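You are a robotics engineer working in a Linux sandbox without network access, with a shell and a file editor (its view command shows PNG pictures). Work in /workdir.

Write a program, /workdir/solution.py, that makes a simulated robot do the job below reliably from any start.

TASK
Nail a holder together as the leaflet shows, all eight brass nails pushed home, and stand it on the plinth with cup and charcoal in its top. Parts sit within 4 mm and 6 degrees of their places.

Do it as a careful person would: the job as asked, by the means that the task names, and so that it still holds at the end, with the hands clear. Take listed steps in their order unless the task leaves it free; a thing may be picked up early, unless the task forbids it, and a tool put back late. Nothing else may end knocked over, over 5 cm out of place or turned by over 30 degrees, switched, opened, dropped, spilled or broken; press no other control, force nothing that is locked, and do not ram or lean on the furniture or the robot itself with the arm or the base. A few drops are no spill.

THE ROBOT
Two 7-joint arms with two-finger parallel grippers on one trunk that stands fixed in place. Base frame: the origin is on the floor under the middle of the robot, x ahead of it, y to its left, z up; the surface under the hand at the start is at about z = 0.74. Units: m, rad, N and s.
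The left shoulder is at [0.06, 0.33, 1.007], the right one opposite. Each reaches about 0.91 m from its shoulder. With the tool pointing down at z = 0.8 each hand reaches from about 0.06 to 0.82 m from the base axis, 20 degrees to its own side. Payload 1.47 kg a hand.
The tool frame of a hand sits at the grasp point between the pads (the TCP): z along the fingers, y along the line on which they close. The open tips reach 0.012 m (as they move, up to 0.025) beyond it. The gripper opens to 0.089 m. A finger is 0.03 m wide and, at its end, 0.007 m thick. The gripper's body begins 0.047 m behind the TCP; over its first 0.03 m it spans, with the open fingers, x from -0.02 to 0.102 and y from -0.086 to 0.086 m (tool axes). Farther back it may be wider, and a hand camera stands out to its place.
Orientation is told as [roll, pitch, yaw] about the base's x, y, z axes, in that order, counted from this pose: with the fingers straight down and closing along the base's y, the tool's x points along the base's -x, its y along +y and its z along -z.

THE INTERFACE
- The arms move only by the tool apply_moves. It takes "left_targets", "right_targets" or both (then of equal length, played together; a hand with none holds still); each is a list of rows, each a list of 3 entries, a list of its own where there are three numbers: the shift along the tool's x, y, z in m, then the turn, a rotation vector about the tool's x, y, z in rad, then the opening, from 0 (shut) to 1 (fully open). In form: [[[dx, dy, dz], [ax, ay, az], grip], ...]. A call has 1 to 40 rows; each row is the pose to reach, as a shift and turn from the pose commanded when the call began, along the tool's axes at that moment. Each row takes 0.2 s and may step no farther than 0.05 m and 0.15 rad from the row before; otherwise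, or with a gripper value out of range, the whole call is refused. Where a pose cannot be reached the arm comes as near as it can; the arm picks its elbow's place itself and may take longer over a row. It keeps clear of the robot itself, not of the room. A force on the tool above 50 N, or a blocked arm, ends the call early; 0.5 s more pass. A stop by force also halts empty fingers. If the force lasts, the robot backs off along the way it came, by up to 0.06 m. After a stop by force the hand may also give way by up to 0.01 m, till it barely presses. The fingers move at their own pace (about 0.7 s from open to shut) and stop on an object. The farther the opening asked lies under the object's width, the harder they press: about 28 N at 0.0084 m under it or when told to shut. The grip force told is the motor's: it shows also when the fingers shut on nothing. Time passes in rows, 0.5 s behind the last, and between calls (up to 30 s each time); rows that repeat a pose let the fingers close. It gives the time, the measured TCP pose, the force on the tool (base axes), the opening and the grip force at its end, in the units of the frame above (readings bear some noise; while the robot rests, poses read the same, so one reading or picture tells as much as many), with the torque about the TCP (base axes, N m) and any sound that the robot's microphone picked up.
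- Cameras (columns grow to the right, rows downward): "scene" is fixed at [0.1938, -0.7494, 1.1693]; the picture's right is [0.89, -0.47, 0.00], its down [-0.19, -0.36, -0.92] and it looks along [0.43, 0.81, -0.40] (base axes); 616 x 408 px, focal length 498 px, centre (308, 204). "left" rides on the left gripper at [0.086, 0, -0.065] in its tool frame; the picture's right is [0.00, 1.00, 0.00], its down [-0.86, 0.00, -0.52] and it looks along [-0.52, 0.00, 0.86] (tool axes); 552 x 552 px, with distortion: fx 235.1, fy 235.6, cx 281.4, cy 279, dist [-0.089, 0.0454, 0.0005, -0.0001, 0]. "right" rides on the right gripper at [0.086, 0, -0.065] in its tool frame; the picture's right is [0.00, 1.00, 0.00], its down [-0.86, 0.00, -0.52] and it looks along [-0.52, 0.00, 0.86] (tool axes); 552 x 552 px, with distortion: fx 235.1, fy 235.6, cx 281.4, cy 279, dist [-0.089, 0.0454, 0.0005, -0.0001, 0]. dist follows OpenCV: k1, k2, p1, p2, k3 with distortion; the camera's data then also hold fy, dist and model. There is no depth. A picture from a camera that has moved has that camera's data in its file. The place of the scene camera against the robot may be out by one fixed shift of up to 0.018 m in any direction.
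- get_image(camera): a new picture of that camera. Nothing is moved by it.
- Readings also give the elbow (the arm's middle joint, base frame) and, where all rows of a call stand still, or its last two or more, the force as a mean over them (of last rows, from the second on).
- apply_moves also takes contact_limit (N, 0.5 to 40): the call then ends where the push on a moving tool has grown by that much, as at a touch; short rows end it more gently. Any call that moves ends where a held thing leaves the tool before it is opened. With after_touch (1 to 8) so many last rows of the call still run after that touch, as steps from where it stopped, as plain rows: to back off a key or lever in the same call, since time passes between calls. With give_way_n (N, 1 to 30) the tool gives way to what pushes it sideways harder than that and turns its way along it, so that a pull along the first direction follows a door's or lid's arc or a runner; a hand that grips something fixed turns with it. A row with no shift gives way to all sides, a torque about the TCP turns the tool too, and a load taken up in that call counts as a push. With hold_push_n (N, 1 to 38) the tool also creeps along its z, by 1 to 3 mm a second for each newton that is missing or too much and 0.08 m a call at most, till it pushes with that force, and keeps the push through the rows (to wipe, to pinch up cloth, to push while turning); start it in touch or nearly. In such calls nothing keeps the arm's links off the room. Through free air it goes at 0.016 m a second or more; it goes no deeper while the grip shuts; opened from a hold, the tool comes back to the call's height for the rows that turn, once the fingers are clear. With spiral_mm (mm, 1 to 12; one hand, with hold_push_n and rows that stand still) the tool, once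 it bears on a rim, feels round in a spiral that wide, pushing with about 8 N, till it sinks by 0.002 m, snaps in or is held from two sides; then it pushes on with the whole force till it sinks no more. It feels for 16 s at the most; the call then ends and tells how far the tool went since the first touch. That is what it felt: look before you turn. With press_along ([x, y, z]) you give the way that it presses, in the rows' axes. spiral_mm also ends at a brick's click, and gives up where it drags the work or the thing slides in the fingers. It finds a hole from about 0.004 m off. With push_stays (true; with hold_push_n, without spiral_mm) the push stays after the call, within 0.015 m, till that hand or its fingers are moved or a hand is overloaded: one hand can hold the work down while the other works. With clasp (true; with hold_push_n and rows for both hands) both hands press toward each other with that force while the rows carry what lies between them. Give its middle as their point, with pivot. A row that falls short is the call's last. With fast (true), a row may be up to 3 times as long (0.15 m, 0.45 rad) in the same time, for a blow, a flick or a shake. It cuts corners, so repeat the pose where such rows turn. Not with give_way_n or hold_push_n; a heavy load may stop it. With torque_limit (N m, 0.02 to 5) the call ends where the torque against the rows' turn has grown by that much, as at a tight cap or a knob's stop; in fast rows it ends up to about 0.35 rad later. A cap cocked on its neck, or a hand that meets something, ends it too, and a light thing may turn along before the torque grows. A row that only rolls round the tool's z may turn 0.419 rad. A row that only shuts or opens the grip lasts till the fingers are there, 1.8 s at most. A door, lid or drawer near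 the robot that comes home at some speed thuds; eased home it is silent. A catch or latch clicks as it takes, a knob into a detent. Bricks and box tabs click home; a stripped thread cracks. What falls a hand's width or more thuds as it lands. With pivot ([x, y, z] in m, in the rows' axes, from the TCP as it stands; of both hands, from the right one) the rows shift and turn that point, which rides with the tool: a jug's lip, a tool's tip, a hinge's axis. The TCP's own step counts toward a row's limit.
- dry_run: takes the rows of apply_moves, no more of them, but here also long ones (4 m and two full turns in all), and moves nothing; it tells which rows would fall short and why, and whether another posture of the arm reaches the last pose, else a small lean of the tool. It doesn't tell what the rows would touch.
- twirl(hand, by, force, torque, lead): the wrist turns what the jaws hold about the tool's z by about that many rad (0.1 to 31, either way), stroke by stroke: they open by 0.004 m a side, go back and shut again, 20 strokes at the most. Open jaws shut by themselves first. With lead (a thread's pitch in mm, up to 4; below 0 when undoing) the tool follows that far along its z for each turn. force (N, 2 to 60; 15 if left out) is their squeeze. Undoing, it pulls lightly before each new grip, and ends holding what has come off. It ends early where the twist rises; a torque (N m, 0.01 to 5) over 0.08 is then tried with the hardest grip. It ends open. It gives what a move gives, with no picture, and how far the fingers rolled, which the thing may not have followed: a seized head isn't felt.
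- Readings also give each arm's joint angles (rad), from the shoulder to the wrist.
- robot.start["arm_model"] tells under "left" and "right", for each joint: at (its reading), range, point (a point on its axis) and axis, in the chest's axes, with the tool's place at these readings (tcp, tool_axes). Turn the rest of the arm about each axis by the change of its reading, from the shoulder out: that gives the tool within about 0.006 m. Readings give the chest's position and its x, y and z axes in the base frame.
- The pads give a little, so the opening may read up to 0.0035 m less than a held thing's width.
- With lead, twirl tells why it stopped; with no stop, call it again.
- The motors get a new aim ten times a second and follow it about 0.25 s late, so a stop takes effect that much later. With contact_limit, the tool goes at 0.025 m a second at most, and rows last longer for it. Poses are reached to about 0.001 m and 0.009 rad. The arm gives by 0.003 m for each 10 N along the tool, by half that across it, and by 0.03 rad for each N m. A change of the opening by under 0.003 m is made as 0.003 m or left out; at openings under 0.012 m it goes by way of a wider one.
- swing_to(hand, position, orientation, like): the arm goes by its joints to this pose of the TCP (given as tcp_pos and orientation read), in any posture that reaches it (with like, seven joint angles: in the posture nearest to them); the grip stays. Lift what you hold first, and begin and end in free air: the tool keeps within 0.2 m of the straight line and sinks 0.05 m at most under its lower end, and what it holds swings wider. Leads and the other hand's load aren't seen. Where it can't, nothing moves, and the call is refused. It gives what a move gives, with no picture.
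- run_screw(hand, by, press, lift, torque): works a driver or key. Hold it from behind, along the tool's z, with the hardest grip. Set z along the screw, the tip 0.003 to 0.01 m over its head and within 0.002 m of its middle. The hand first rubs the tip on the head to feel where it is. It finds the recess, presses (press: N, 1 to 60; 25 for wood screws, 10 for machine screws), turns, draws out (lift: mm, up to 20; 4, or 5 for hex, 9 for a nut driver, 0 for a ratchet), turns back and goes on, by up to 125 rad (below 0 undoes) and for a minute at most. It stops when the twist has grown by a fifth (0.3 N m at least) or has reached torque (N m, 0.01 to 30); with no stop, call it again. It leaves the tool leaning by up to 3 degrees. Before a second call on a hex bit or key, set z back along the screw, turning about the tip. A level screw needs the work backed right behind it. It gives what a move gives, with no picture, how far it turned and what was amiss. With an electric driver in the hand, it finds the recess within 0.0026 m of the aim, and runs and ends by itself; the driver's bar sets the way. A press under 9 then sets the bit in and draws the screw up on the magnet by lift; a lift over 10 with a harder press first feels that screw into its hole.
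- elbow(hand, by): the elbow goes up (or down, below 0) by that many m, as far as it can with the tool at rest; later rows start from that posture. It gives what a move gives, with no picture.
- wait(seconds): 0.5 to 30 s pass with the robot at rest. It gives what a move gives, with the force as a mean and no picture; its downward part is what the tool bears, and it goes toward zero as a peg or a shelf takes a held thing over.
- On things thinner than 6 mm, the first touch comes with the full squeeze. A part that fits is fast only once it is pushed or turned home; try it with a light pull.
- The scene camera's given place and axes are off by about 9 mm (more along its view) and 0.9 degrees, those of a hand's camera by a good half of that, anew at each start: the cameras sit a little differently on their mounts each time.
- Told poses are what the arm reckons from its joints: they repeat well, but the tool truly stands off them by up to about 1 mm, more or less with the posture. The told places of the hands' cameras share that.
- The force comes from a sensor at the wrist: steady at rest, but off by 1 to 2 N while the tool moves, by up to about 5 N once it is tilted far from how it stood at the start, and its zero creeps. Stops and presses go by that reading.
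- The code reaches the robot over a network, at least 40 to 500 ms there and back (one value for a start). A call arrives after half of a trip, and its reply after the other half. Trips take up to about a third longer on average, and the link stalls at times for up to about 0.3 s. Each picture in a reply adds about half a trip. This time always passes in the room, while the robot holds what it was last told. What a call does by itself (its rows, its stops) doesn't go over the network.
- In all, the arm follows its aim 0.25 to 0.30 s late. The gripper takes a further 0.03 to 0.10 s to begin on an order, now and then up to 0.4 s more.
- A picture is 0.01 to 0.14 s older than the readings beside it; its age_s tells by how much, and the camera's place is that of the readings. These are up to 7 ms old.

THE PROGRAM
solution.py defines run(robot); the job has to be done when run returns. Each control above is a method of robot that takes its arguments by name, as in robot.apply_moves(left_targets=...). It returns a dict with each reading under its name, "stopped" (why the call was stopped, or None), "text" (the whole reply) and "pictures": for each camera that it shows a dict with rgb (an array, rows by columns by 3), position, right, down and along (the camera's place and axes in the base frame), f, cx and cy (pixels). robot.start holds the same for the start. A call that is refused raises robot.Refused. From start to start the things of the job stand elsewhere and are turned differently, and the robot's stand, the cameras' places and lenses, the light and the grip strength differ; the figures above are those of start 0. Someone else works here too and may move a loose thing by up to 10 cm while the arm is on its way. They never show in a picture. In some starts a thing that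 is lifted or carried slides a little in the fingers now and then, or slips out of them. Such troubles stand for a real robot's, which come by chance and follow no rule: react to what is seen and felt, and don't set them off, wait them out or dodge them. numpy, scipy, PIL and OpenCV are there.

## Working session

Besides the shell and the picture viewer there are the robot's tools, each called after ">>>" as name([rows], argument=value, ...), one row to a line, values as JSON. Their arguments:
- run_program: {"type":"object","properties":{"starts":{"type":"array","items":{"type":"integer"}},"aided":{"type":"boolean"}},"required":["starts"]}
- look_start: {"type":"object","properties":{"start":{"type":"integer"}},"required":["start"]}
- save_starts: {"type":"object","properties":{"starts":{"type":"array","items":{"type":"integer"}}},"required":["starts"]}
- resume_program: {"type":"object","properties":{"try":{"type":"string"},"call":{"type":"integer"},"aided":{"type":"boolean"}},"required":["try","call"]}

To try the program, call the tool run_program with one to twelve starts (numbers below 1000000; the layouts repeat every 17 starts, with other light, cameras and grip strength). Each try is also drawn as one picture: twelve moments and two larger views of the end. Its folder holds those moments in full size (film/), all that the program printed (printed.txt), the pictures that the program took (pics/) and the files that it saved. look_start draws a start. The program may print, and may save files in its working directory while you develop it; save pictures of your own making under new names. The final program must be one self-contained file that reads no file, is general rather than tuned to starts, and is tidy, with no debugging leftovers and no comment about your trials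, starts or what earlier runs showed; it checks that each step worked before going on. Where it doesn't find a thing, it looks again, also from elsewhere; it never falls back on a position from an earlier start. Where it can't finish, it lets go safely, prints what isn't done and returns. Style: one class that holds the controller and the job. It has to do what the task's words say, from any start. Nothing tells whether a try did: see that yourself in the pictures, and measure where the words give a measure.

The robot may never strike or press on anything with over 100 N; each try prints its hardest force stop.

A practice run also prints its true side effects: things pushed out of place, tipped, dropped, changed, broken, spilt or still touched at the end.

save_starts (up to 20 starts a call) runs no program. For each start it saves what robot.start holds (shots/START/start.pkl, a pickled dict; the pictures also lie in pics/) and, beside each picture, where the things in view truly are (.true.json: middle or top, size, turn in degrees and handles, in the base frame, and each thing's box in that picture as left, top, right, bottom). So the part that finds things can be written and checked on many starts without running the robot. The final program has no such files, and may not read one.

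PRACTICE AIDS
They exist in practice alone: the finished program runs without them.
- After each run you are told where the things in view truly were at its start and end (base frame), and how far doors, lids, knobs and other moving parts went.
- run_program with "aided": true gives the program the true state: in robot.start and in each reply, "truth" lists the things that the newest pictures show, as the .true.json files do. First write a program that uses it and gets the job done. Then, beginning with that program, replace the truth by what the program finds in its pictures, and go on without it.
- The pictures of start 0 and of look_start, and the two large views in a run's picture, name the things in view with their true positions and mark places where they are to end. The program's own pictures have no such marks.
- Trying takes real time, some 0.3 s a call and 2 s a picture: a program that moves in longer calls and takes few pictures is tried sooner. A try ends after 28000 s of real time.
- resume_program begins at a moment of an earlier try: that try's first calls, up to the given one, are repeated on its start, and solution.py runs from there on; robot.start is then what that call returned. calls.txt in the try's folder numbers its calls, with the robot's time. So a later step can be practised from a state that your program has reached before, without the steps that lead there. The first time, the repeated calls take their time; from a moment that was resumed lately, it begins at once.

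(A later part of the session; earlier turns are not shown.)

```bash
cd /workdir && cat src/e_ways.py src/f_job.py
```

```text
# Ways to hold the things. A grip has the tool's pose in the thing's frame, the width held with its play,
# the openings to come and to leave with, and how far above its place the fingers keep the thing.

def grips_at(frame, width, opening, leans=(0,), cost=0.0, strain=3.0, release=None, rise=0):
    """Grips whose finger tips go as deep as a frame's origin, along its z, and close along its y."""
    grips = []
    for lean, half_turn in itertools.product(np.array(leans) * DEG, (0, np.pi)):
        back = (11 * abs(np.sin(lean)) - 4 * (1 - np.cos(lean))) * MM
        tool = frame @ shift(z=-back) @ turn(y=lean) @ turn(z=half_turn) @ shift(z=-tip_reach(width * MM))
        grips.append(SimpleNamespace(tool=tool, width=width * MM, play=(0.6 + width / 16) * MM, rise=at_mm(z=rise),
                                     opening=min(opening * MM, WIDE_OPEN), release=min((release or opening) * MM, WIDE_OPEN),
                                     cost=cost + strain * abs(lean)))
    return grips


def both_ways(*angles):
    return [0] + [side * angle for angle in angles for side in (-1, 1)]


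def edge_grips(place, depth):
    """On the faces of a side panel, over its upper edge."""
    return [grip for x in (0, -20, -35) for grip in
            grips_at(place @ at_mm(x, 0, half_depth(x) - depth) @ DOWN, THICK, 24, both_ways(10, 20, 30), -x / 25)]


def face_panel_grips():
    return grips_at(at_mm(-24, 0, 1.2 - THICK / 2) @ DOWN, 2 * half_width(-9), 89, both_ways(5, 10), strain=12)


def body_grips(place):
    """Across the holder, from over a keyhole panel."""
    return grips_at(place @ at_mm(-26, 0, half_depth(-26) + THICK - 26) @ DOWN, 2 * half_width(-11), 89, both_ways(10, 20, 30))


def wall_grips():
    """On a wall of the holder, from its wide end."""
    walls = SIDE_PLACES + [side @ FACE_PLACE @ ON_EDGE for side in (np.eye(4), OVER)]
    return [grip for wall in walls for grip in grips_at(wall @ at_mm(40) @ turn(y=-90 * DEG), THICK, 22, both_ways(10, 20, 30))]


def cup_grips():
    return (grips_at(at_mm(z=33) @ DOWN, 71, 86, both_ways(8, 14, 20), 4, release=77, rise=9) +
            grips_at(at_mm(z=27) @ turn(z=90 * DEG) @ DOWN, 84, 89, both_ways(8, 16)))


def grips_round(spans, beyond):
    """From all sides on each (frame, width), closing along the frame's y, with the tips so many mm beyond its origin."""
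    return [grip for (frame, width), angle in itertools.product(spans, np.arange(16) * np.pi / 8)
            for grip in grips_at(frame @ turn(y=angle) @ at_mm(z=beyond), width, width + 13, cost=3 + 30 * abs(frame[0, 3]))]


def panel_grips(half, xs, place=np.eye(4)):
    """All round a panel that lies in the x-z plane of its place: on its faces, and across it at each x."""
    faces = [at_mm(x, 0, side * (half(x) - 10)) for x in (-50, -15, 15, 50) for side in (-1, 1)] + [at_mm(-55), at_mm(55)]
    return (grips_round([(place @ frame, THICK) for frame in faces], 8) +
            grips_round([(place @ at_mm(x) @ ON_EDGE, 2 * half(x + 12)) for x in xs], 2.6))


def tube_grips(depth):
    """All round the trough or the holder: across its width, and across its depth, which is so much more than a side panel's."""
    return grips_round([(at_mm(-26, 0, z), 2 * half_width(-13)) for z in (-18, 18)] +
                       [(at_mm(x, y, THICK - depth / 2) @ ON_EDGE, 2 * half_depth(x + 13) + depth) for x in (-25, 10) for y in (-32, 32)], 10)


def shank_grips():
    """On the shank of a nail that lies level, with the head standing out."""
    return [grip for roll in np.array(both_ways(5)) * DEG for grip in
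            grips_at(turn(z=roll) @ at_mm(3.7 - 11 * abs(roll), 0, 22.5) @ turn(y=90 * DEG), 2, 8, cost=8 * abs(roll))]


def head_grips():
    """On a nail's head from behind."""
    return [grip for lean in both_ways(8, 16, 24) for grip in
            grips_at(turn(z=90 * DEG) @ at_mm(z=4.5 + 11 * abs(np.sin(lean * DEG))), 9, 16, [lean], strain=6)]


def point_grips():
    """On a nail's shank from its point, with the leading corner of the fingers."""
    return [grip for lean in np.array(both_ways(20, 40)) * DEG for grip in
            grips_at(at_mm(z=12) @ DOWN @ turn(y=lean) @ at_mm(9 * np.sign(lean), 0, 3 - 2 * abs(lean)), 2, 14, cost=1)]


def rim_grips():
    """From above on the head of a lying nail, best with the leading corner of the fingers, which may close in any direction."""
    spots = [(lean, 11.5, lean / 20) for lean in (0, 6, 12, 20, 30)] + [(0, 13.5, 2), (-2.5, 13, 3), (-4, 8, 4), (0, 6, 1), (-5, 0, 3), (5, 0, 3)]
    grips = []
    for skew, (lean, aside, cost) in itertools.product(np.arange(-180, 180, 10) * DEG, spots):
        slant = abs(np.sin(skew))
        aside = min(aside, 13.5 - 7 * slant)
        point = np.sin(skew) * min(20, (17.5 - aside) / max(np.cos(skew), 0.1))
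        low, high = min(point, -4.7), max(point, 4.7)
        frame = turn(z=-90 * DEG) @ turn(x=skew) @ turn(y=(90 + lean) * DEG) @ at_mm(aside, (low + high) / 2, 3.2)
        for grip in grips_at(frame, 9, high - low + 6, cost=2 + cost + 4 * slant + 8 * slant ** 4):
            grip.width, grip.play = np.array((9.5, 2.5) if slant < 0.6 else (13, 10)) * MM
            grips.append(grip)
    return grips


def kind_of(shape, rest=np.eye(4), period=360, flips=False, grips=(), more=(), first=(), between=()):
    """A kind of thing: how it rests, after how many degrees it looks the same, and whether it does so when turned over.

    It has its usual grips and more for when these won't do. Others only serve to pick it up or to pass it on.
    """
    twins = [turn(z=yaw * DEG) @ side for yaw in range(0, 180, period) for side in (np.eye(4), OVER)[:1 + flips]]
    return SimpleNamespace(shape=shape, rest=rest, yaws=np.arange(0, period, 4) * DEG, twins=twins, grips=grips,
                           last=[*grips, *more], between=between, all_grips=[*grips, *more, *between, *first])


KINDS = {
    "leaflet": kind_of(LEAFLET),
    "nail block": kind_of(NAIL_BLOCK, period=180),
    "plinth": kind_of(PLINTH, period=180),
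    "cup": kind_of(CUP, period=180, grips=cup_grips(), more=grips_round([(at_mm(z=26), 70), (at_mm(z=14) @ turn(z=90 * DEG), 53)], 7)),
    "charcoal": kind_of(CHARCOAL, CHARCOAL_REST, 20, True, grips_at(DOWN, 33, 44, both_ways(8, 14, 19), release=36, rise=13),
                        grips_round([(np.eye(4), 33), (at_mm(10) @ ON_EDGE, 16)], 3)),
    "side panel": kind_of(SIDE_PANEL, SIDE_REST, 360, True, edge_grips(np.eye(4), 19), panel_grips(half_depth, (-45, 0, 45))),
    "keyhole panel": kind_of(FACE_PANEL, FACE_REST, 360, True, face_panel_grips(), panel_grips(half_width, (-55, -18), ON_EDGE)),
    "nail": kind_of(NAIL, period=90, grips=head_grips() + shank_grips(), first=rim_grips(), between=point_grips()),
    "fallen nail": kind_of(NAIL, period=15, grips=head_grips(), first=rim_grips(), between=point_grips()),
    "trough": kind_of(TROUGH, grips=body_grips(np.eye(4)) + [g for place in SIDE_PLACES for g in edge_grips(place @ OVER, 25)],
                      more=tube_grips(THICK)),
    "holder": kind_of(HOLDER, grips=body_grips(np.eye(4)) + body_grips(OVER) + wall_grips(), more=tube_grips(2 * THICK)),
}

# How far a fit may move a pose along and about the base axes, or for a held thing the tool's axes.
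LYING = [0.01, 0.01, 0.001, 0.002, 0.002, 0.1]
LOOSE = [0.01, 0.01, 0.01, 0.1, 0.1, 0.1]
PINCHED = [0.01, 0.001, 0.01, 0.005, 0.15, 0.02]
SPANNED = [0.01, 0.002, 0.01, 0.005, 0.15, 0.1]
TURNED = [0.01, 0.003, 0.01, 0.02, 0.8, 0.05]
SLIGHT = [0.003, 0.003, 0.003, 0.003, 0.003, 0.006]
SEATED = [0.002, 0.002, 0.002, 0.02, 0.02, 0.02]

# The first looks over the table: hand, place from the jig's middle, distance and yaw.
SURVEY = [(RIGHT, -0.1, -0.33, 0.25, 0), (RIGHT, 0.11, -0.36, 0.25, 180), (RIGHT, 0, -0.3, 0.25, 90),
          (LEFT, -0.1, 0.02, 0.26, 0), (LEFT, 0, 0, 0.25, 90), (LEFT, -0.04, 0.04, 0.25, 180), (LEFT, 0, 0.05, 0.25, 270),
          (LEFT, -0.04, 0.3, 0.27, 270), (LEFT, -0.04, 0.33, 0.29, 180),
          (RIGHT, -0.04, -0.15, 0.25, 90), (RIGHT, -0.11, -0.08, 0.25, 180), (RIGHT, -0.11, -0.12, 0.25, 290)]


TRIES = 12
AIR = 25 * MM


class Trouble(Exception):
    """A step didn't work."""


class NoWay(Trouble):
    """A move wasn't begun, as no way was found for it."""


class Missed(Trouble):
    """A nail didn't find its hole."""


def thing(name, shape, pose):
    return SimpleNamespace(name=name, shape=shape, pose=pose, size=norm(shape.corners).max(), lost=False, grip=None,
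                           kind=KINDS.get(name.rstrip(" 0123456789")))


def hand_at(pose, width):
    return thing("hand", whole_hand(int(round(width / MM))), pose)


def solids_of(items):
    return [planes for item in items for planes in solids_at(item.shape, item.pose)]


def gaps(points, items):
    """How far points are from the things, up to 0.15 m."""
    out = np.full(points.shape[:-1], 0.15)
    for item in items:
        near = norm(points - item.pose[:3, 3]) < item.size + 0.15
        if near.any():
            out[near] = np.minimum(out[near], gap_to(carry(inverse(item.pose), points[near]), item.shape.solids))
    return out


def clearance(poses, width, items, load=None):
    """The room to spare between the things and a hand with its load, at each of the poses."""
    points, room = hand_probes(int(round(width / MM)))
    if load:
        outline = np.vstack([load.shape.corners, edge_samples(load.shape, 15 * MM).points])
        points, room = np.vstack([points, carry(load.pose, outline)]), np.r_[room, np.zeros(len(outline))]
    return (gaps(np.array([carry(pose, points) for pose in poses]), items) - room).min(1)


def can_pass(first, second):
    """Whether the first grip is a sure one, and leaves room for another hand to have the second."""
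    return first.play < 8 * MM and clearance([second.tool], second.opening, [hand_at(first.tool, first.opening)])[0] > MM


def squeeze(room):
    """The cost of having little room."""
    return np.interp(room / MM, (-100, 0, 1.5, 5), (200, 7, 2, 0))


def apart(a, b):
    """The distance and the angle between two poses."""
    return norm(a[:3, 3] - b[:3, 3]), norm(rotvec(inverse(a) @ b))


def close(a, b, distance, angle):
    return np.less(apart(a, b), (distance, angle)).all()


def sits(item, pose, slack=4 * MM):
    """Whether no corner of a thing stands out by more than the slack from the room that it would take at a pose."""
    return gap_to(carry(inverse(pose) @ item.pose, item.shape.corners), item.shape.solids).max() < slack


class Job:
    """The controller of the two arms, and the job that they do."""

    def __init__(self, robot):
        self.robot = robot
        self.readings = dict(robot.start)
        chest = shift(*self.readings["chest position"])
        chest[:3, :3] = Rotation.from_matrix(np.transpose(self.readings["chest axes"])).as_matrix()
        self.arm = {hand: arm_from(self.readings["arm_model"][hand], chest) for hand in OTHER}
        self.aim = {hand: self.measured(hand) for hand in OTHER}
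        self.opening = {hand: WIDE_OPEN for hand in OTHER}
        self.mounts = {hand: [] for hand in OTHER}
        self.correction = {hand: None for hand in OTHER}
        self.load = {hand: None for hand in OTHER}
        self.things = {}
        self.nails_seen, self.nails_left = 0, 2 * len(HOLES)
        self.standing, self.snapped = None, False
        self.chance, self.variety = np.random.default_rng(0), 0
        self.note("table", box((-2000, 2000), (-2000, 2000), (-500, 0)), shift(z=TABLE_TOP))

    # Readings

    def measured(self, hand):
        pose = np.eye(4)
        pose[:3, :3] = Rotation.from_euler("xyz", self.readings[hand + "_orientation"]).as_matrix()
        return placed(pose @ DOWN, self.readings[hand + "_tcp_pos"])

    def joints(self, hand):
        return np.array(self.readings[hand + "_joint angles"])

    def width(self, hand):
        return self.readings[hand + "_width"]

    def force(self, hand):
        return np.array(self.readings[hand + "_force"])

    # What is where

    def note(self, name, shape, pose):
        self.things[name] = thing(name, shape, pose)
        return self.things[name]

    def others(self, *names):
        return [item for name, item in self.things.items() if name not in names and not item.lost]

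    def loose_nails(self):
        return [item for item in self.others() if item.shape is NAIL]

    def bulk(self, hand, pose=None):
        """A hand, its load and its arm as things, where they are or at another pose."""
        posture = self.joints(hand) if pose is None else self.plan(hand, [pose])[1]
        pose, load = self.aim[hand] if pose is None else pose, self.load[hand]
        items = [hand_at(pose, self.width(hand))] + ([thing(load.name, load.shape, pose @ load.pose)] if load else [])
        if posture is not None:
            _, (elbow,), (wrist,) = forward(self.arm[hand], posture)
            items += [thing("arm", LIMB, placed(turn_between([0, 0, 1], unit(elbow - end)), end)) for end in (wrist, self.arm[hand].point[0])]
        return items

    def room(self, hand, poses, width=None):
        """The room round a hand and its load at each pose. The other arm counts as thicker than it is."""
        width, load = width or self.width(hand), self.load[hand]
        return np.minimum(clearance(poses, width, self.others(), load), clearance(poses, width, self.bulk(OTHER[hand]), load) - 15 * MM)

    # Planning

    def cheapest(self, options, judge=lambda option: 0):
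        """Of (cost, option) pairs, the best option once the judge's cost is added. After trouble, chance has a say."""
        best, least = None, np.inf
        costs = np.array([cost for cost, _ in options]) + self.chance.uniform(0, self.variety ** 0.75, len(options))
        for i in np.argsort(costs):
            if costs[i] + 0.15 >= least:
                break
            cost = costs[i] + judge(options[i][1])
            if cost < least:
                best, least = options[i][1], cost
        return best

    def awkwardness(self, hand, postures):
        """A cost of postures: near joint limits, stretched, twisted, with a low elbow or with the arm near something."""
        arm = self.arm[hand]
        _, elbow, wrist = forward(arm, postures)
        spare = np.minimum(postures - arm.range[:, 0], arm.range[:, 1] - postures)
        stretch = norm(wrist - arm.point[0])
        room = gaps(np.stack([elbow * part + wrist * (1 - part) for part in (0, 0.4, 1)], 1), self.others()).min(1)
        cost = (12 * (np.maximum(0.5 - spare, 0) ** 2).sum(1) + 0.3 * postures[:, 2] ** 2 + 0.25 * postures[:, 4] ** 2
                + 40 * np.maximum(stretch - longest(arm) + 0.03, 0) + 60 * np.maximum(0.37 - stretch, 0) ** 2
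                + 1.5 * np.maximum(-postures[:, 5], 0) + 10 * np.maximum(arm.point[0, 2] + 0.08 - elbow[:, 2], 0))
        return np.where((spare.min(1) > 0.1) & (stretch < longest(arm) - 4 * MM) & (stretch > 0.19) & (room > 0.065), cost, np.inf)

    def plan(self, hand, poses, near=None, haste=0.03):
        """The cost of going through poses that lie close together, and the posture to begin with."""
        later, later_cost = None, None
        for pose in poses[::-1]:
            postures = postures_for(self.arm[hand], pose, 360)
            cost = self.awkwardness(hand, postures) if len(postures) else np.zeros(0)
            postures, cost = postures[cost < np.inf], cost[cost < np.inf] / len(poses)
            if not len(postures):
                return np.inf, None
            if later is not None:
                jump = cdist(postures, later, "sqeuclidean")
                cost = cost + np.where(jump < 2.5, 0.5 * jump + later_cost, np.inf).min(1)
            later, later_cost = postures, cost
        later_cost = later_cost + haste * ((later - (self.joints(hand) if near is None else near)) ** 2).sum(1)
        return later_cost.min(), later[later_cost.argmin()]

    def swing_is_clear(self, hand, needed, start, end):
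        parts = np.linspace(0, 1, 7 + int(8 * abs(end - start).max()))
        poses, elbows, wrists = forward(self.arm[hand], start + parts[:, None] * (end - start))
        path, forearm = poses[:, :3, 3], np.linspace(wrists, elbows, 4)
        return (cdist(path, np.linspace(path[0], path[-1])).min(1).max() < 0.19 and path[:, 2].min() > path[[0, -1], 2].min() - 0.045
                and gaps(forearm, self.others() + self.bulk(OTHER[hand])).min() > 0.06 and self.room(hand, poses).min() > needed)

    def stop_between(self, hand, start, goal, scatter):
        """A posture, chosen by chance, that has the hand over the straight way from one posture to another."""
        arm, part = self.arm[hand], self.chance.uniform(-0.25, 1.25, 1).clip(0, 1)
        posture = start + part * (goal - start) + self.chance.normal(0, scatter, 7)
        first, last, pose = forward(arm, [start, goal, posture])[0]
        place = (first + part * (last - first))[:3, 3]
        offset = np.r_[unit(arm.point[0, :2] - place[:2]) * self.chance.normal(0.1, 0.2), self.chance.uniform(0, 0.6)] * (0.15 + scatter)
        found = self.plan(hand, [placed(pose, place + offset)], posture, 2)[1]
        return posture if found is None else found

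    def hazard(self, hand, places):
        """What a way through places costs by the metre: with a load, more when it is high or not over the table."""
        beyond = self.things["jig"].pose[0, 3] + TABLE[0, 0] + 0.08 - places[..., 0] if self.load[hand] else 0 * places[..., 0]
        return 1 + 30 * beyond.clip(0) + 8 * bool(self.load[hand]) * (places[..., 2] - TABLE_TOP).clip(0)

    def route(self, hand, goal):
        """The postures by way of which an arm best gets to the goal, clear of everything."""
        arm, stops = self.arm[hand], np.array([self.joints(hand), goal])
        needed = min(AIR, *self.room(hand, forward(arm, stops)[0])) - 6 * MM
        clear = functools.lru_cache(None)(lambda i, j: self.swing_is_clear(hand, needed, stops[i], stops[j]))
        if clear(0, 1) and (not self.load[hand] or norm(stops[1] - stops[0]) < 1.5):
            return []
        for scatter in (0.05, 0.25, 0.35, 0.45):
            more = np.array([self.stop_between(hand, *stops[:2], scatter) for _ in range(50)])
            poses = forward(arm, more)[0]
            stops = np.vstack([stops, more[(self.awkwardness(hand, more) < 12) & (self.room(hand, poses) > AIR) & (poses[:, 0, 3] > 0.25)]])
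            swings = np.linspace(stops[:, None], stops[None], 5)
            places = forward(arm, swings.reshape(-1, 7))[0][:, :3, 3].reshape(swings.shape[:3] + (3,))
            costs = 0.1 + ((norm(np.diff(places, axis=0)) + 0.02 * norm(swings[1] - swings[0])) * self.hazard(hand, (places[1:] + places[:-1]) / 2)).sum(0)
            for _ in range(200):
                path, before = [1], dijkstra(costs, indices=0, return_predecessors=True)[1]
                while path[0]:
                    path.insert(0, before[path[0]])
                blocked = [leg for leg in zip(path, path[1:]) if not clear(*leg)]
                if not blocked:
                    return stops[path[1:-1]]
                costs[tuple(np.transpose(blocked))] += 1000
        raise NoWay(f"the {hand} arm finds no free way")

    def clear_of(self, hand, pose, wanted=AIR, least=0.0, opening=None):
        """The nearest pose with the room wanted that a straight way joins to a pose. The fingers may have another opening on that way."""
        if not least and self.room(hand, [pose])[0] > wanted:
            return pose
        up, back, home = np.array([0, 0, 1]), -pose[:3, 2], unit(self.arm[hand].point[0] - pose[:3, 3])
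        distances, options = np.arange(0, 0.2, 0.005), []
        for direction in (up, back) if least else (up, back, up + back, up + home, back + home, home, up + (0, SIDE[hand], 0)):
            poses = [shift(*unit(direction) * far) @ pose for far in distances]
            room = self.room(hand, poses)
            passage = self.room(hand, poses, opening) if opening else room
            loss = np.maximum.accumulate(np.minimum(np.maximum.accumulate(passage), 10 * MM) - passage).clip(0)
            cost = 20 * distances + (loss + (wanted + 3 * MM - room).clip(0) / 3 + (least - distances).clip(0)) / MM + 0.7 * bool(options)
            options.append((cost.min(), poses[cost.argmin()]))
        return min(options, key=lambda option: option[0] + 9 * (self.plan(hand, [option[1], pose])[0] == np.inf))[1]

    # Moving

    def swing(self, hand, pose, posture, splits=3):
        """Goes to a pose by the joints. A way that the robot refuses is gone in parts, the shortest ones by feel."""
        angles = Rotation.from_matrix((pose @ DOWN)[:3, :3]).as_euler("xyz")
        try:
            self.readings.update(self.robot.swing_to(hand=hand, position=pose[:3, 3].tolist(),
                                                     orientation=angles.tolist(), like=posture.tolist()))
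        except self.robot.Refused:
            self.log("refused", splits, pose @ DOWN, posture)  #dev
            middle = (self.joints(hand) + posture) / 2
            if splits:
                self.swing(hand, forward(self.arm[hand], middle)[0][0], middle, splits - 1)
                self.swing(hand, pose, posture, splits - 1)
            else:
                self.move(hand, pose, contact_limit=8)
        self.aim[hand] = pose
        self.trace("swing", hand)  #dev
        if self.readings["stopped"] or not close(self.measured(hand), pose, 5 * MM, 0.05):
            self.readings.update(self.robot.wait(seconds=1))
            self.aim[hand] = self.measured(hand)
            self.trace("wait", hand)  #dev
            self.check_holds()
            raise Trouble(f"the {hand} arm was stopped on its way")
        self.check_holds()

    def withdraw(self, hand):
        pose = self.clear_of(hand, self.aim[hand])
        if pose is not self.aim[hand]:
            self.move(hand, pose, **{"contact_limit": 15} if self.room(hand, [self.aim[hand]])[0] < 5 * MM else {})

    def travel(self, hand, pose, *onward):
        """Takes a hand through free air to a pose, in a posture that also suits the poses onward."""
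        if close(self.aim[hand], pose, 0.04, 0.5):
            room = self.room(hand, np.linspace(self.aim[hand], pose, 9))
            if room.min() > room[[0, -1]].min() - MM:
                self.move(hand, pose)
                return
        self.withdraw(hand)
        gate = self.clear_of(hand, pose)
        cost, posture = self.plan(hand, [gate, pose, *onward])
        if cost == np.inf:
            raise NoWay(f"a pose is out of the {hand} arm's reach")
        for stop in self.route(hand, posture):
            self.swing(hand, forward(self.arm[hand], stop)[0][0], stop)
        self.swing(hand, gate, posture)
        if gate is not pose:
            self.move(hand, pose)

    def move(self, hand, pose, creep=0.0, step=1.2 * MM, **options):
        """Moves a hand straight to a pose, the last stretch in short steps. Tells whether nothing stopped it."""
        start = self.aim[hand]
        change = inverse(start) @ pose
        way, angle = change[:3, 3], rotvec(change)
        slow = min(1.0, creep / max(norm(way), 1e-6))
        brisk = int(np.ceil((1 - slow) * max(norm(angle) / 0.1, norm(way) / 0.02, 0.5)))
        parts = np.r_[np.linspace(0, 1 - slow, brisk + 1)[1:],
                      np.linspace(1 - slow, 1, min(int(np.ceil(slow * max(norm(way) / step, norm(angle) / 0.03, 0.5))), 40 - brisk) + 1)[1:]]
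        rows = [[(way * part).tolist(), (angle * part).tolist(), self.opening[hand] / WIDE_OPEN] for part in parts]
        self.readings.update(self.robot.apply_moves(**{hand + "_targets": rows}, **options))
        self.aim[hand] = pose
        self.snapped |= "snap" in self.readings["text"]
        self.trace("move", hand)  #dev
        arrived = not self.readings["stopped"] and close(self.measured(hand), pose, (15 + 1.5 * norm(self.force(hand))) * MM, 0.1)
        if not arrived:
            got = np.clip((inverse(start) @ self.measured(hand))[:3, 3] @ way / max(way @ way, 1e-12), 0, 1)
            on_line = start @ nudge(got * np.r_[way, angle])
            self.aim[hand] = on_line if close(on_line, self.measured(hand), 3 * MM, 0.03) else self.measured(hand)
        self.check_holds()
        return arrived

    def press(self, hand, goal, most):
        """Pushes straight toward a pose till it is reached or the force is at its most, which is less after a snap, and eases off.

        The arm sags sideways under the load, which is made up for step by step.
        """
        idle, way = self.force(hand), unit((goal - self.aim[hand])[:3, 3])
        self.move(hand, goal, 1, 0.8 * MM, contact_limit=3)
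        for _ in range(30):
            missing = (goal - self.measured(hand))[:3, 3]
            self.log("   press", missing @ way / MM, (missing - missing @ way * way) / MM, (idle - self.force(hand)) @ way, ((idle - self.force(hand)) - (idle - self.force(hand)) @ way * way)[:2])  #dev
            if missing @ way < 0.5 * MM or (idle - self.force(hand)) @ way > (10 if self.snapped else most):
                break
            self.move(hand, shift(*missing + (3 * MM - missing @ way) * way) @ self.aim[hand], 1)
        self.move(hand, shift(*-(missing @ way) * way) @ goal, 1, 4 * MM)

    def set_fingers(self, hand, width):
        width = float(np.clip(width, 0, WIDE_OPEN))
        if width != self.opening[hand]:
            self.opening[hand] = width
            self.move(hand, self.aim[hand])
        return self.width(hand)

    def check_holds(self):
        for hand, load in self.load.items():
            if load and self.width(hand) < self.opening[hand] + MM:
                self.load[hand] = None
                if not self.load[OTHER[hand]]:
                    self.note(load.name, load.shape, self.aim[hand] @ load.pose).lost = True
                raise Trouble(f"the {load.name} slipped out of the {hand} hand")

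    # Seeing

    def picture(self, hand):
        picture = self.robot.get_image(camera=hand)["pictures"][hand]
        self.mounts[hand].append(inverse(self.measured(hand)) @ told_camera(picture))
        mount = np.mean(self.mounts[hand], 0)
        mount[:3, :3] = Rotation.from_matrix(mount[:3, :3]).as_matrix()
        known = self.correction[hand] is not None
        view = make_view(picture, mount, self.correction[hand] if known else np.eye(4), self.width(hand), (2.5 if known else 8) * MM)
        view.partner = solids_of([hand_at(self.measured(OTHER[hand]), self.width(OTHER[hand]))])
        self.keep(hand, picture, view)  #dev
        return view

    def look(self, hand, point, distance, yaw, along=(0, 0, -1)):
        """Takes a picture of a point, looking about along a direction, with the hand turned as near to the yaw as it can be."""
        def fault(pose):
            ray = point - carry(pose, EYE)
            return 15 * abs(norm(ray) - distance) + norm((unit(ray) - along) * (1.4, 1.4, 5)) ** 2 + 12 * (1 - unit(ray) @ pose[:3, :3] @ SIGHT)

        def judge(pose):
            if self.room(hand, [pose])[0] < 12 * MM:
                return np.inf
            return self.plan(hand, [pose])[0] + 3 * hidden(carry(pose, EYE), point + AROUND, screens).mean()

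        screens = [planes for planes in solids_of(self.others() + self.bulk(OTHER[hand])[:1]) if gap_to(point[None], [planes])[0] > 6 * MM]
        (x, y), options = unit(point[:2] - self.arm[hand].point[0, :2]), []
        for angle, lean, farther in itertools.product(np.arange(-180, 180, 30) * DEG, np.arange(0, 61, 12) * DEG, (0, 0.025, 0.05, 0.09, 0.16)):
            pose = turn(y * lean, -x * lean) @ turn(z=yaw + angle) @ DOWN
            pose = placed(pose, point - pose[:3, :3] @ (SIGHT * (distance + farther) + EYE))
            options.append((0.5 * lean + abs(angle) + fault(pose), pose))
        pose = self.cheapest(options, judge)
        if pose is None:
            raise NoWay(f"the {hand} hand can't look there")
        self.travel(hand, pose)
        return self.picture(hand)

    def make_way(self, hand, work):
        """Takes a hand to its own side of where its partner is going to work, unless it is there."""
        def in_the_way(pose, bulk):
            room = min(clearance([pose], self.width(hand), avoid, self.load[hand])[0], clearance(partner_poses, WIDE_OPEN, bulk).min())
            return room < 0.08 or SIDE[hand] * (pose[1, 3] - work[1, 3]) < 0.05

        def judge(pose):
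            free = self.room(hand, [pose])[0] > AIR and not in_the_way(pose, self.bulk(hand, pose))
            return self.plan(hand, [pose], haste=0.2)[0] if free else np.inf

        partner_poses = work, shift(z=0.08) @ work
        avoid = [item for pose in partner_poses for item in self.bulk(OTHER[hand], pose)]
        if in_the_way(self.aim[hand], self.bulk(hand)):
            places = (0.42, 0.17, 0.22), (0.42, 0.3, 0.22), (0.4, 0.45, 0.25), (0.33, 0.58, 0.27), (0.25, 0.72, 0.36)
            pose = self.cheapest([(4 * y, shift(x, SIDE[hand] * y, TABLE_TOP + z) @ turn(z=yaw * DEG) @ DOWN)
                                  for yaw in range(0, 360, 45) for x, y, z in places], judge)
            if pose is not None:
                self.travel(hand, pose)
```

```bash
cd /workdir && cat src/h_handle.py
```

```text
    # Choosing hands and grips

    def ways(self, item, poses, grips, putting=False, hands=(LEFT, RIGHT)):
        """The ways in which a hand can hold a thing at any of the (cost, pose) pairs, the best first."""
        ways, others = [], self.others(item.name, "table")
        for grip in sorted(grips, key=lambda grip: grip.cost):
            if sum(way.cost < grip.cost for way in ways) > 60 and not putting:
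                break
            rise, opening = (grip.rise, grip.release) if putting else (np.eye(4), grip.opening)
            tools = np.array([rise @ pose @ grip.tool for _, pose in poses])
            possible = clearance(tools, opening, [self.things["table"]]) > -MM
            if not possible.any() or clearance([grip.tool], opening, [thing("", item.shape, np.eye(4))])[0] < -MM:
                continue
            for (cost, pose), tool, room in zip(itertools.compress(poses, possible), tools[possible], clearance(tools[possible], opening, others)):
                for hand in hands if room > 0 else ():
                    crossing = 7 * max(-SIDE[hand] * tool[1, 3] - 0.05, 0) + 30 * max(0.36 - norm(tool[:2, 3] - self.arm[OTHER[hand]].point[0, :2]), 0)
                    effort = self.plan(hand, [shift(z=0.07) @ tool, tool], haste=0.1 * (self.load[hand] is item))[0]
                    if effort < np.inf:
                        ways.append(SimpleNamespace(cost=cost + grip.cost + squeeze(room) + crossing + effort, hand=hand, grip=grip, pose=pose))
        return sorted(ways, key=lambda way: way.cost)

    def picks(self, item, grips):
        """The ways to pick a thing up, or the way in which it is held. A nail is rather pushed than taken awkwardly."""
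        holds = [SimpleNamespace(cost=0, hand=hand, grip=item.grip) for hand in OTHER if self.load[hand] is item]
        return holds or [way for way in self.ways(item, [(0, item.pose @ twin) for twin in item.kind.twins], grips)
                         if item.shape is not NAIL or way.cost < 12 + 2 * self.variety]

    def choose(self, item, targets):
        """The best ways to hold a thing one after the other, from picking it up to having it at a target."""
        for first, between, last in ((item.kind.grips, [], item.kind.grips), (item.kind.all_grips, item.kind.between, item.kind.last)):
            chains = [[pick] for pick in self.picks(item, first)]
            chains += [[pick, SimpleNamespace(cost=grip.cost, hand=OTHER[pick.hand], grip=grip)]
                       for pick, in chains for grip in between if can_pass(pick.grip, grip)]
            last = [*last, item.grip] if item.grip and item.shape is not NAIL else last
            puts = {(put.hand, id(put.grip)): put for put in self.ways(item, targets, last if chains else [], True)[::-1]}
            chains = [chain + [put] for chain in chains for put in puts.values() if put.hand != chain[-1].hand or put.grip is chain[-1].grip]
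            best = self.cheapest([(sum(way.cost for way in chain) + 4 * sum(a.hand != b.hand for a, b in zip(chain, chain[1:])), chain) for chain in chains],
                                 lambda chain: 0 if chain[-2].hand == chain[-1].hand or can_pass(chain[-2].grip, chain[-1].grip) else np.inf)
            if best:
                return best
        return None

    def best_target(self, hand, targets):
        """The one of the (cost, pose) targets that a hand can best bring its load to."""
        load = self.load[hand]
        ways = self.ways(load, targets, [load.grip], True, [hand])
        if not ways:
            raise Trouble(f"there is no room to put the {load.name}")
        return self.cheapest([(way.cost, way.pose) for way in ways])

    def open_spots(self, item, count):
        """(Cost, point) pairs on the table that are easy to reach, with room for a thing and away from the edge."""
        jig = self.things["jig"].pose
        grid = ground_grid(TABLE[0] + 0.05, TABLE[1] - 0.05, 0.01).reshape(-1, 2)
        points = carry(jig, at_height(grid, 0.005))
        room = gaps(points, self.others(item.name, "table")) - min(item.size, 0.06)
        costs = (15 * norm(points[:, :2] - HANDY) + 150 * (0.04 - room).clip(0) + 30 * (TABLE[0, 0] + 0.11 - grid[:, 0]).clip(0)
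                 + np.where(room > 0.015, 0, np.inf))
        spots = []
        while len(spots) < count and costs.min() < np.inf:
            spots.append((costs.min(), at_height(points[costs.argmin(), :2], TABLE_TOP)))
            costs[norm(points - spots[-1][1]) < 0.07] = np.inf
        return spots

    def meeting(self, giver, grip, first):
        """Where a hand best holds out its load for its partner to come by way of a first pose and take it with a grip."""
        taker, load = OTHER[giver], self.load[giver]
        relative = load.pose @ grip.tool
        upright = turn_between(unit(relative[:3, 2] - [0, 0, 1]) * SIDE[giver], [0, 1, 0]) @ shift(*-carry(relative, [0, 0, 0.02]))
        spots = self.open_spots(load, 5)
        spots += [(spots[0][0] + 8, (self.things["jig"].pose[0, 3] + x, 0, TABLE_TOP)) for x in (-0.14, -0.05)]
        options = []
        for (cost, spot), z, yaw, roll, pitch in itertools.product(spots, (0.06, 0.1, 0.15, 0.21, 0.28), both_ways(25), both_ways(25), range(0, 360, 30)):
            pose = shift(*spot) @ shift(z=z) @ turn(z=yaw * DEG) @ turn(x=roll * DEG) @ turn(y=pitch * DEG) @ upright
            pointing = pose[:3, 2] + (pose @ relative)[:3, 2]
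            options.append((cost / 2 + 12 * z + (abs(yaw) + abs(roll)) / 80 + norm(pointing) - pointing @ [0.4, 0, -0.9], pose))

        def judge(pose):
            taking = [pose @ load.pose @ first, pose @ relative]
            if clearance([pose], load.width, self.others(), load)[0] < 0.03 or clearance(taking, grip.opening, self.others()).min() < 0.03:
                return np.inf
            cost = self.plan(giver, [pose, pose @ shift(z=-0.07)], haste=0.04)[0]
            return cost + self.plan(taker, taking, haste=0.01)[0] - 1.5 if cost < np.inf else cost

        pose = self.cheapest(options, judge)
        if pose is None:
            raise Trouble(f"the hands can't meet to pass the {load.name}")
        return pose

    def best_push(self, item):
        """The hand, its pose from the thing's middle and the way with which shut finger tips best push a thing toward the open."""
        def stroke(numbers):
            roll, lean, yaw, bearing, aside, back, far = numbers
            tool = turn(roll, lean) @ turn(z=yaw) @ DOWN
            tips = carry(tool, hand_probes(0)[0])
            lowest = np.r_[np.average(tips[:, :2], 0, np.exp(-tips[:, 2] / (4 * MM))), tips[:, 2].min() - body[:, 2].min()]
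            start, end = carry(turn(z=bearing), [(-back, aside, 0), (far - back, aside, 0)])
            return shift(*start - lowest) @ tool, end - start

        def fault(numbers):
            tool, way = stroke(numbers)
            tools = [shift(*middle + part * way + (0, 0, 2 * MM)) @ tool for part in (0, 0.35, 0.7, 1)]
            touch = gaps(body - np.linspace(0, way, 20)[:, None], [hand_at(shift(z=-2 * MM) @ tool, 0)]).min(1)
            shove = way * np.maximum.accumulate(touch < 0).mean()
            free = gaps(middle + body * (1, 1, 0.3) + np.linspace(0, shove, 4)[1:, None], others).min(1)
            beyond = min(max(overreach(arm, tool) for tool in tools[::3]) for arm in self.arm.values()) + 0.02
            return (squeeze(min(clearance(tools, 0, others).min(), 2 * touch[0])) + 500 * max(beyond, 0) + 4 * norm(numbers[:2])
                    + 6 * abs(numbers[4]) / item.size + 300 * max(0.035 - norm(shove), 0) + 20 * (not shove.any())
                    + 300 * (0.03 - free).clip(0).mean() + (-free).clip(0).sum() / MM + 100 * (norm((middle + shove)[:2] - HANDY) - norm(middle[:2] - HANDY)))

        def judge(option):
            hand, tool, way = option
            tools = [shift(*middle + part * way + (0, 0, 2 * MM)) @ tool for part in np.linspace(0, 1, 9)]
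            return self.plan(hand, [shift(z=0.07) @ tools[0], *tools[::8]])[0] if clearance(tools, 0, others).min() > 0 else np.inf

        middle, others, options = item.pose[:3, 3], self.others(item.name, "table"), []
        body = carry(item.pose, np.vstack([item.shape.corners, edge_samples(item.shape, item.size / 5).points])) - middle
        for bearing in np.arange(8) * np.pi / 4:
            bounds = [(-0.7, 0.7), (-0.7, 0.7), (-4, 4), (bearing, bearing + 0.8), (-item.size, item.size), (0, item.size + 0.02), (0.01, 0.06)]
            best = differential_evolution(fault, bounds, maxiter=30, popsize=5, rng=self.chance, polish=False)
            options += [(best.fun, (hand, *stroke(best.x))) for hand in OTHER]
            self.log("push?", best.fun, stroke(best.x)[0] @ DOWN, stroke(best.x)[1] / MM, best.x[4])  #dev
        best = self.cheapest(options, judge)
        if not best:
            raise Trouble(f"there is no way to shift the {item.name}")
        return best
```

```bash
cd /workdir && cat src/i_carry.py
```

```text
    # Taking, passing and putting

    def refit(self, item, views, spread, frame=None):
        """Corrects a thing's pose from the views. Tells whether they show it there."""
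        loads = [self.held(hand) for hand, load in self.load.items() if load and load.name != item.name]
        around = solids_of(self.others(item.name, "table") + loads)
        if item.shape is NAIL:
            balls = carry(item.pose, NAIL_BALLS[:, :3])
            screens = [planes for planes in around if item.name in self.things and gap_to(balls - (0, 0, 6 * MM), [planes]).min() > 0]
            patches = [patch_of(view, balls, 11 * MM, grown(screens, MM)) for view in views]
            steps = np.vstack([np.zeros(6), self.chance.normal(0, 0.35, (400, 6)) * spread])
            pose, agreement = fit_nail(patches, [nudged(item.pose, step, frame) for step in steps], spread, frame)
        else:
            fits = []
            for step in np.vstack([np.zeros(6), self.chance.normal(0, 0.6, (int(20 + 40 * max(spread)), 6)) * spread]):
                fits.append(fit_pose(views, item.shape, nudged(item.pose, step, frame), spread, around, (12, 8, 5, 3, 2, 1.5), frame))
                pose, agreement, _ = max(fits, key=lambda fit: fit[1])
                if agreement > 0.9 - 0.02 * len(fits) and sum(close(fit[0], pose, MM, DEG) for fit in fits) > 2:
                    break
        self.log("refit", item.name, agreement, pose, "by", (pose[:3, 3] - item.pose[:3, 3]) @ (np.eye(4) if frame is None else frame)[:3, :3] / MM, rotvec(pose @ inverse(item.pose)) @ (np.eye(4) if frame is None else frame)[:3, :3] / DEG, item.shape is NAIL or len(fits))  #dev
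        shown = agreement > (max(0.56 - 0.02 * self.variety, 0.45) if item.name in self.things else 0.45)
        if shown:
            item.pose = pose
        return shown

    def confirm(self, item, views, spread):
        if not self.refit(item, views, spread):
            item.lost = True
            raise Trouble(f"the {item.name} isn't where it was")

    def held(self, hand):
        load = self.load[hand]
        return thing(load.name, load.shape, self.measured(hand) @ load.pose)

    def measure_load(self, hand, views, spread=None, frame=shift(z=0.02)):
        """Corrects how a load sits in a hand, by shifts along and turns about the axes of a frame on the tool."""
        item, tool = self.held(hand), self.measured(hand)
        if not self.refit(item, views, spread or (PINCHED if self.width(hand) < 0.02 else SPANNED), tool @ frame):
            raise Trouble(f"the {item.name} isn't to be seen in the {hand} hand")
        self.load[hand].pose = inverse(tool) @ item.pose

    def inspect(self, hand):
        """Has the other hand look at a load from the side, which shows how it sits even if it has turned far in the fingers."""
        partner, load, middle, across = OTHER[hand], self.load[hand], self.held(hand).pose[:3, 3], self.aim[hand][:3, 1]
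        along = unit(across * np.sign(across @ (middle - self.arm[partner].point[0])) - (0, 0, 0.7))
        views = [self.picture(hand)]
        self.set_fingers(partner, WIDE_OPEN)
        with contextlib.suppress(NoWay):
            views.append(self.look(partner, middle, 0.22, np.arctan2(along[1], along[0]), along))
        self.measure_load(hand, views, TURNED)
        load.grip = SimpleNamespace(**{**vars(load.grip), "tool": inverse(load.pose)})

    def reach(self, hand, tool, force=5, slack=2.5 * MM):
        """Feels its way to a pose, and goes back if it meets something before."""
        start = self.aim[hand]
        if not self.move(hand, tool, slack + 3 * MM, contact_limit=force) and not close(self.aim[hand], tool, slack, 0.05):
            self.move(hand, start)
            raise Trouble(f"the {hand} hand met something")

    def grasp(self, hand, item, grip):
        width = self.set_fingers(hand, grip.width - grip.play - 8 * MM)
        if abs(width - grip.width) > grip.play:
            self.set_fingers(hand, grip.opening)
            raise Trouble(f"the {hand} hand missed the {item.name}")
        pose = inverse(self.measured(hand)) @ item.pose @ grip.tool
        load = self.load[hand] = thing(item.name, item.shape, shift(pose[0, 3], 0, pose[2, 3]) @ inverse(grip.tool))
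        load.width, load.grip = width, grip

    def let_go(self, hand):
        load, self.load[hand] = self.load[hand], None
        self.set_fingers(hand, load.grip.release)

    def hover(self, hand, tool, least, opening=None):
        """Takes a hand close to a pose, with a straight way left. Gives the shift from that pose."""
        self.make_way(OTHER[hand], tool)
        pose = self.clear_of(hand, tool, 10 * MM, least, opening)
        self.travel(hand, pose, tool)
        return pose @ inverse(tool)

    def take(self, item, way):
        """Picks a thing up. Till that has worked, it counts as lost."""
        hand, grip = way.hand, way.grip
        item.pose = way.pose
        self.set_fingers(hand, WIDE_OPEN)
        offset = self.hover(hand, item.pose @ grip.tool, 0.04, grip.opening)
        self.confirm(item, [self.picture(hand)], LYING)
        tool = item.pose @ grip.tool
        if clearance([tool], grip.opening, self.others(item.name, "table"))[0] < -MM:
            raise Trouble(f"the {item.name} lies otherwise than it seemed")
        self.opening[hand], item.lost = grip.opening, True
        self.move(hand, offset @ tool)
        if clearance([tool], grip.opening, self.others(item.name) if item.shape is NAIL else [self.things["table"]])[0] < 2.5 * MM:
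            self.reach(hand, shift(z=-3.5 * MM) @ tool, 3, 6 * MM)
        else:
            self.reach(hand, tool)
        self.grasp(hand, item, grip)
        del self.things[item.name]
        self.move(hand, self.clear_of(hand, tool, 10 * MM, 0.04), contact_limit=15)

    def hand_over(self, giver, grip):
        taker, load, spread, frame = OTHER[giver], self.load[giver], LOOSE, shift(z=0.02)
        if load.shape is NAIL:
            tilt = 0.6 if load.width > HEAD_RADIUS else 0
            spread, frame = [0.01, 0.01, 0.01, tilt, tilt, 0], load.pose
        else:
            self.measure_load(giver, [self.picture(giver)])
        near = grip.tool @ shift(z=-0.02 - 0.45 * load.size)
        far = near @ shift(x=-0.075, z=-0.03)
        pose = self.meeting(giver, grip, far)
        self.set_fingers(taker, grip.opening)
        self.make_way(taker, pose)
        self.travel(giver, pose, pose @ shift(z=-0.07))
        item = self.held(giver)
        self.travel(taker, item.pose @ far, item.pose @ grip.tool)
        views = [self.picture(taker)]
        self.move(taker, item.pose @ near)
        self.measure_load(giver, views + [self.picture(taker)], spread, frame)
        item = self.held(giver)
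        self.move(taker, item.pose @ near)
        self.reach(taker, item.pose @ grip.tool, 4, 3 * MM)
        self.grasp(taker, item, grip)
        self.let_go(giver)
        self.move(giver, pose @ shift(z=-0.07))

    def fetch(self, item, targets):
        """Gets a thing into a hand so that it can be brought to one of the (cost, pose) targets. Gives the hand and that pose."""
        for load in self.load.values():
            if load and load is not item:
                self.find_again(self.set_aside(load))
        for _ in range(6):
            chain = self.choose(item, targets)
            if chain:
                self.log("fetch", item.name, *[f"{way.hand} {way.cost:.1f} g{([g is way.grip for g in item.kind.all_grips] + [True]).index(True)}" for way in chain])  #dev
                if not self.load[chain[0].hand]:
                    self.take(item, chain[0])
                for giver, taker in zip(chain, chain[1:]):
                    if giver.hand != taker.hand:
                        self.hand_over(giver.hand, taker.grip)
                return chain[-1].hand, self.best_target(chain[-1].hand, targets)
            if not self.ways(item, targets, item.kind.grips, True):
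                break
            item = self.set_aside(item)
            item = self.find_again(item) if item.lost else item
        raise Trouble(f"there is no way to hold the {item.name}")

    def set_aside(self, item):
        """Lays a thing on a free part of the table that is easy to reach. If it can't be gripped, it is pushed."""
        pick = self.cheapest([(way.cost, way) for way in self.picks(item, item.kind.all_grips)])
        if not pick:
            return self.push(item)
        self.log("aside", item.name, pick.hand, pick.cost, ([g is pick.grip for g in item.kind.all_grips] + [True]).index(True))  #dev
        if not self.load[pick.hand]:
            self.take(item, pick)
        load, targets = self.load[pick.hand], []
        for extra, pose in ((0, self.held(pick.hand).pose), (3, DOWN @ load.pose)):
            foot, tips = (-(points @ pose[2, :3]).min() for points in (item.shape.corners, carry(load.grip.tool, hand_shape(load.width).corners)))
            targets += [(cost + extra + max(tips - foot, 0) / MM, shift(*spot) @ turn(z=yaw * DEG) @ placed(pose, (0, 0, max(foot, tips) + 0.5 * MM)))
                        for cost, spot in self.open_spots(item, 5) for yaw in range(0, 360, 45)]
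        tool = self.best_target(pick.hand, targets) @ inverse(load.pose)
        self.hover(pick.hand, tool, 0.03)
        item = self.set_down(pick.hand, tool, 25 * MM)
        item.lost = True
        return item

    def push(self, item):
        """Pushes a thing toward the open with the shut finger tips."""
        hand, tool, way = self.best_push(item)
        self.set_fingers(hand, WIDE_OPEN)
        offset = self.hover(hand, shift(*item.pose[:3, 3]) @ tool, 0.04, MM)
        self.confirm(item, [self.picture(hand)], LYING)
        tool, item.lost = shift(*item.pose[:3, 3]) @ tool, True
        self.opening[hand] = 0
        self.move(hand, offset @ tool)
        self.reach(hand, shift(z=-3 * MM) @ tool, 3, 6 * MM)
        self.move(hand, shift(z=MM) @ placed(tool, self.measured(hand)[:3, 3]))
        self.move(hand, shift(*way) @ self.aim[hand], 1, 2 * MM, contact_limit=8)
        self.move(hand, self.clear_of(hand, self.aim[hand], AIR, 0.05), contact_limit=15)
        return item

    def set_down(self, hand, tool, slack, bears=True):
        """Lowers a load to a pose or till it bears on something near it, and lets it go there."""
        load, start = self.load[hand], self.aim[hand]
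        self.move(hand, shift(z=-(slack + 4 * MM) * bears) @ tool, 2 * slack + 6 * MM, contact_limit=10 if load.size > 0.07 else 4)
        if not close(self.measured(hand), tool, slack + MM, 0.1):
            self.move(hand, start)
            raise Trouble(f"the {load.name} doesn't come to rest where it should")
        self.move(hand, shift(z=self.measured(hand)[2, 3] - self.aim[hand][2, 3]) @ self.aim[hand])
        item = self.note(load.name, load.shape, self.held(hand).pose)
        self.let_go(hand)
        self.move(hand, self.clear_of(hand, self.aim[hand], AIR, 0.05), contact_limit=10)
        if self.room(hand, [self.aim[hand]], WIDE_OPEN)[0] > 5 * MM:
            self.set_fingers(hand, WIDE_OPEN)
        return item

    def base_in(self, views, base, insist=False):
        """Where the views show a thing that something is put on. The jig stays, so it only tells how the arm is off."""
        if base.kind:
            (self.confirm if insist else self.refit)(base, views, LYING)
            return base.pose
        around = solids_of(self.others(base.name, "table") + [self.held(hand) for hand in OTHER if self.load[hand]])
        pose, agreement, _ = fit_pose(views, base.shape, base.pose, SLIGHT, around, (10, 7, 5, 3, 2, 1.5))
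        self.log("base", agreement, inverse(base.pose) @ pose)  #dev
        return pose if agreement > 0.45 else base.pose

    def place(self, name, base, *places):
        """Brings a thing to any of its places on a base, unless it is there."""
        base, item = self.things[base], self.things.get(name)
        if item and any(sits(item, base.pose @ place, 5 * MM) for place in places):
            return
        hand, target = self.fetch(item or self.load[LEFT] or self.load[RIGHT], [(0, base.pose @ place) for place in places])
        load, place = self.load[hand], inverse(base.pose) @ target
        offset = self.hover(hand, load.grip.rise @ target @ inverse(load.pose), 0.02)
        views, before = [self.picture(hand)], load.pose
        self.measure_load(hand, views)
        if load.width < 0.02 and not close(load.pose, before, 2 * MM, 2 * DEG):
            self.inspect(hand)
            self.make_way(OTHER[hand], target @ inverse(load.pose))
        seen = self.base_in(views, base, self.variety % 2 == 0)
        tool = load.grip.rise @ seen @ place @ inverse(load.pose)
        self.move(hand, shift(z=-5 * MM) @ offset @ tool)
        item = self.set_down(hand, tool, 3.5 * MM, not load.grip.rise[2, 3])
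        views = [self.picture(hand)]
        seen = self.base_in(views, base)
        pose, agreement, _ = fit_pose(views, item.shape, seen @ place, SEATED, solids_of(self.others(name, "table")), (4, 3, 2, 1.5))
        self.log("sits", name, agreement, inverse(seen @ place) @ pose)  #dev
        item.pose = pose
        if agreement < 0.6:
            self.confirm(item, views, LOOSE)
        if not sits(item, seen @ place):
            raise Trouble(f"the {name} doesn't sit in its place")
```

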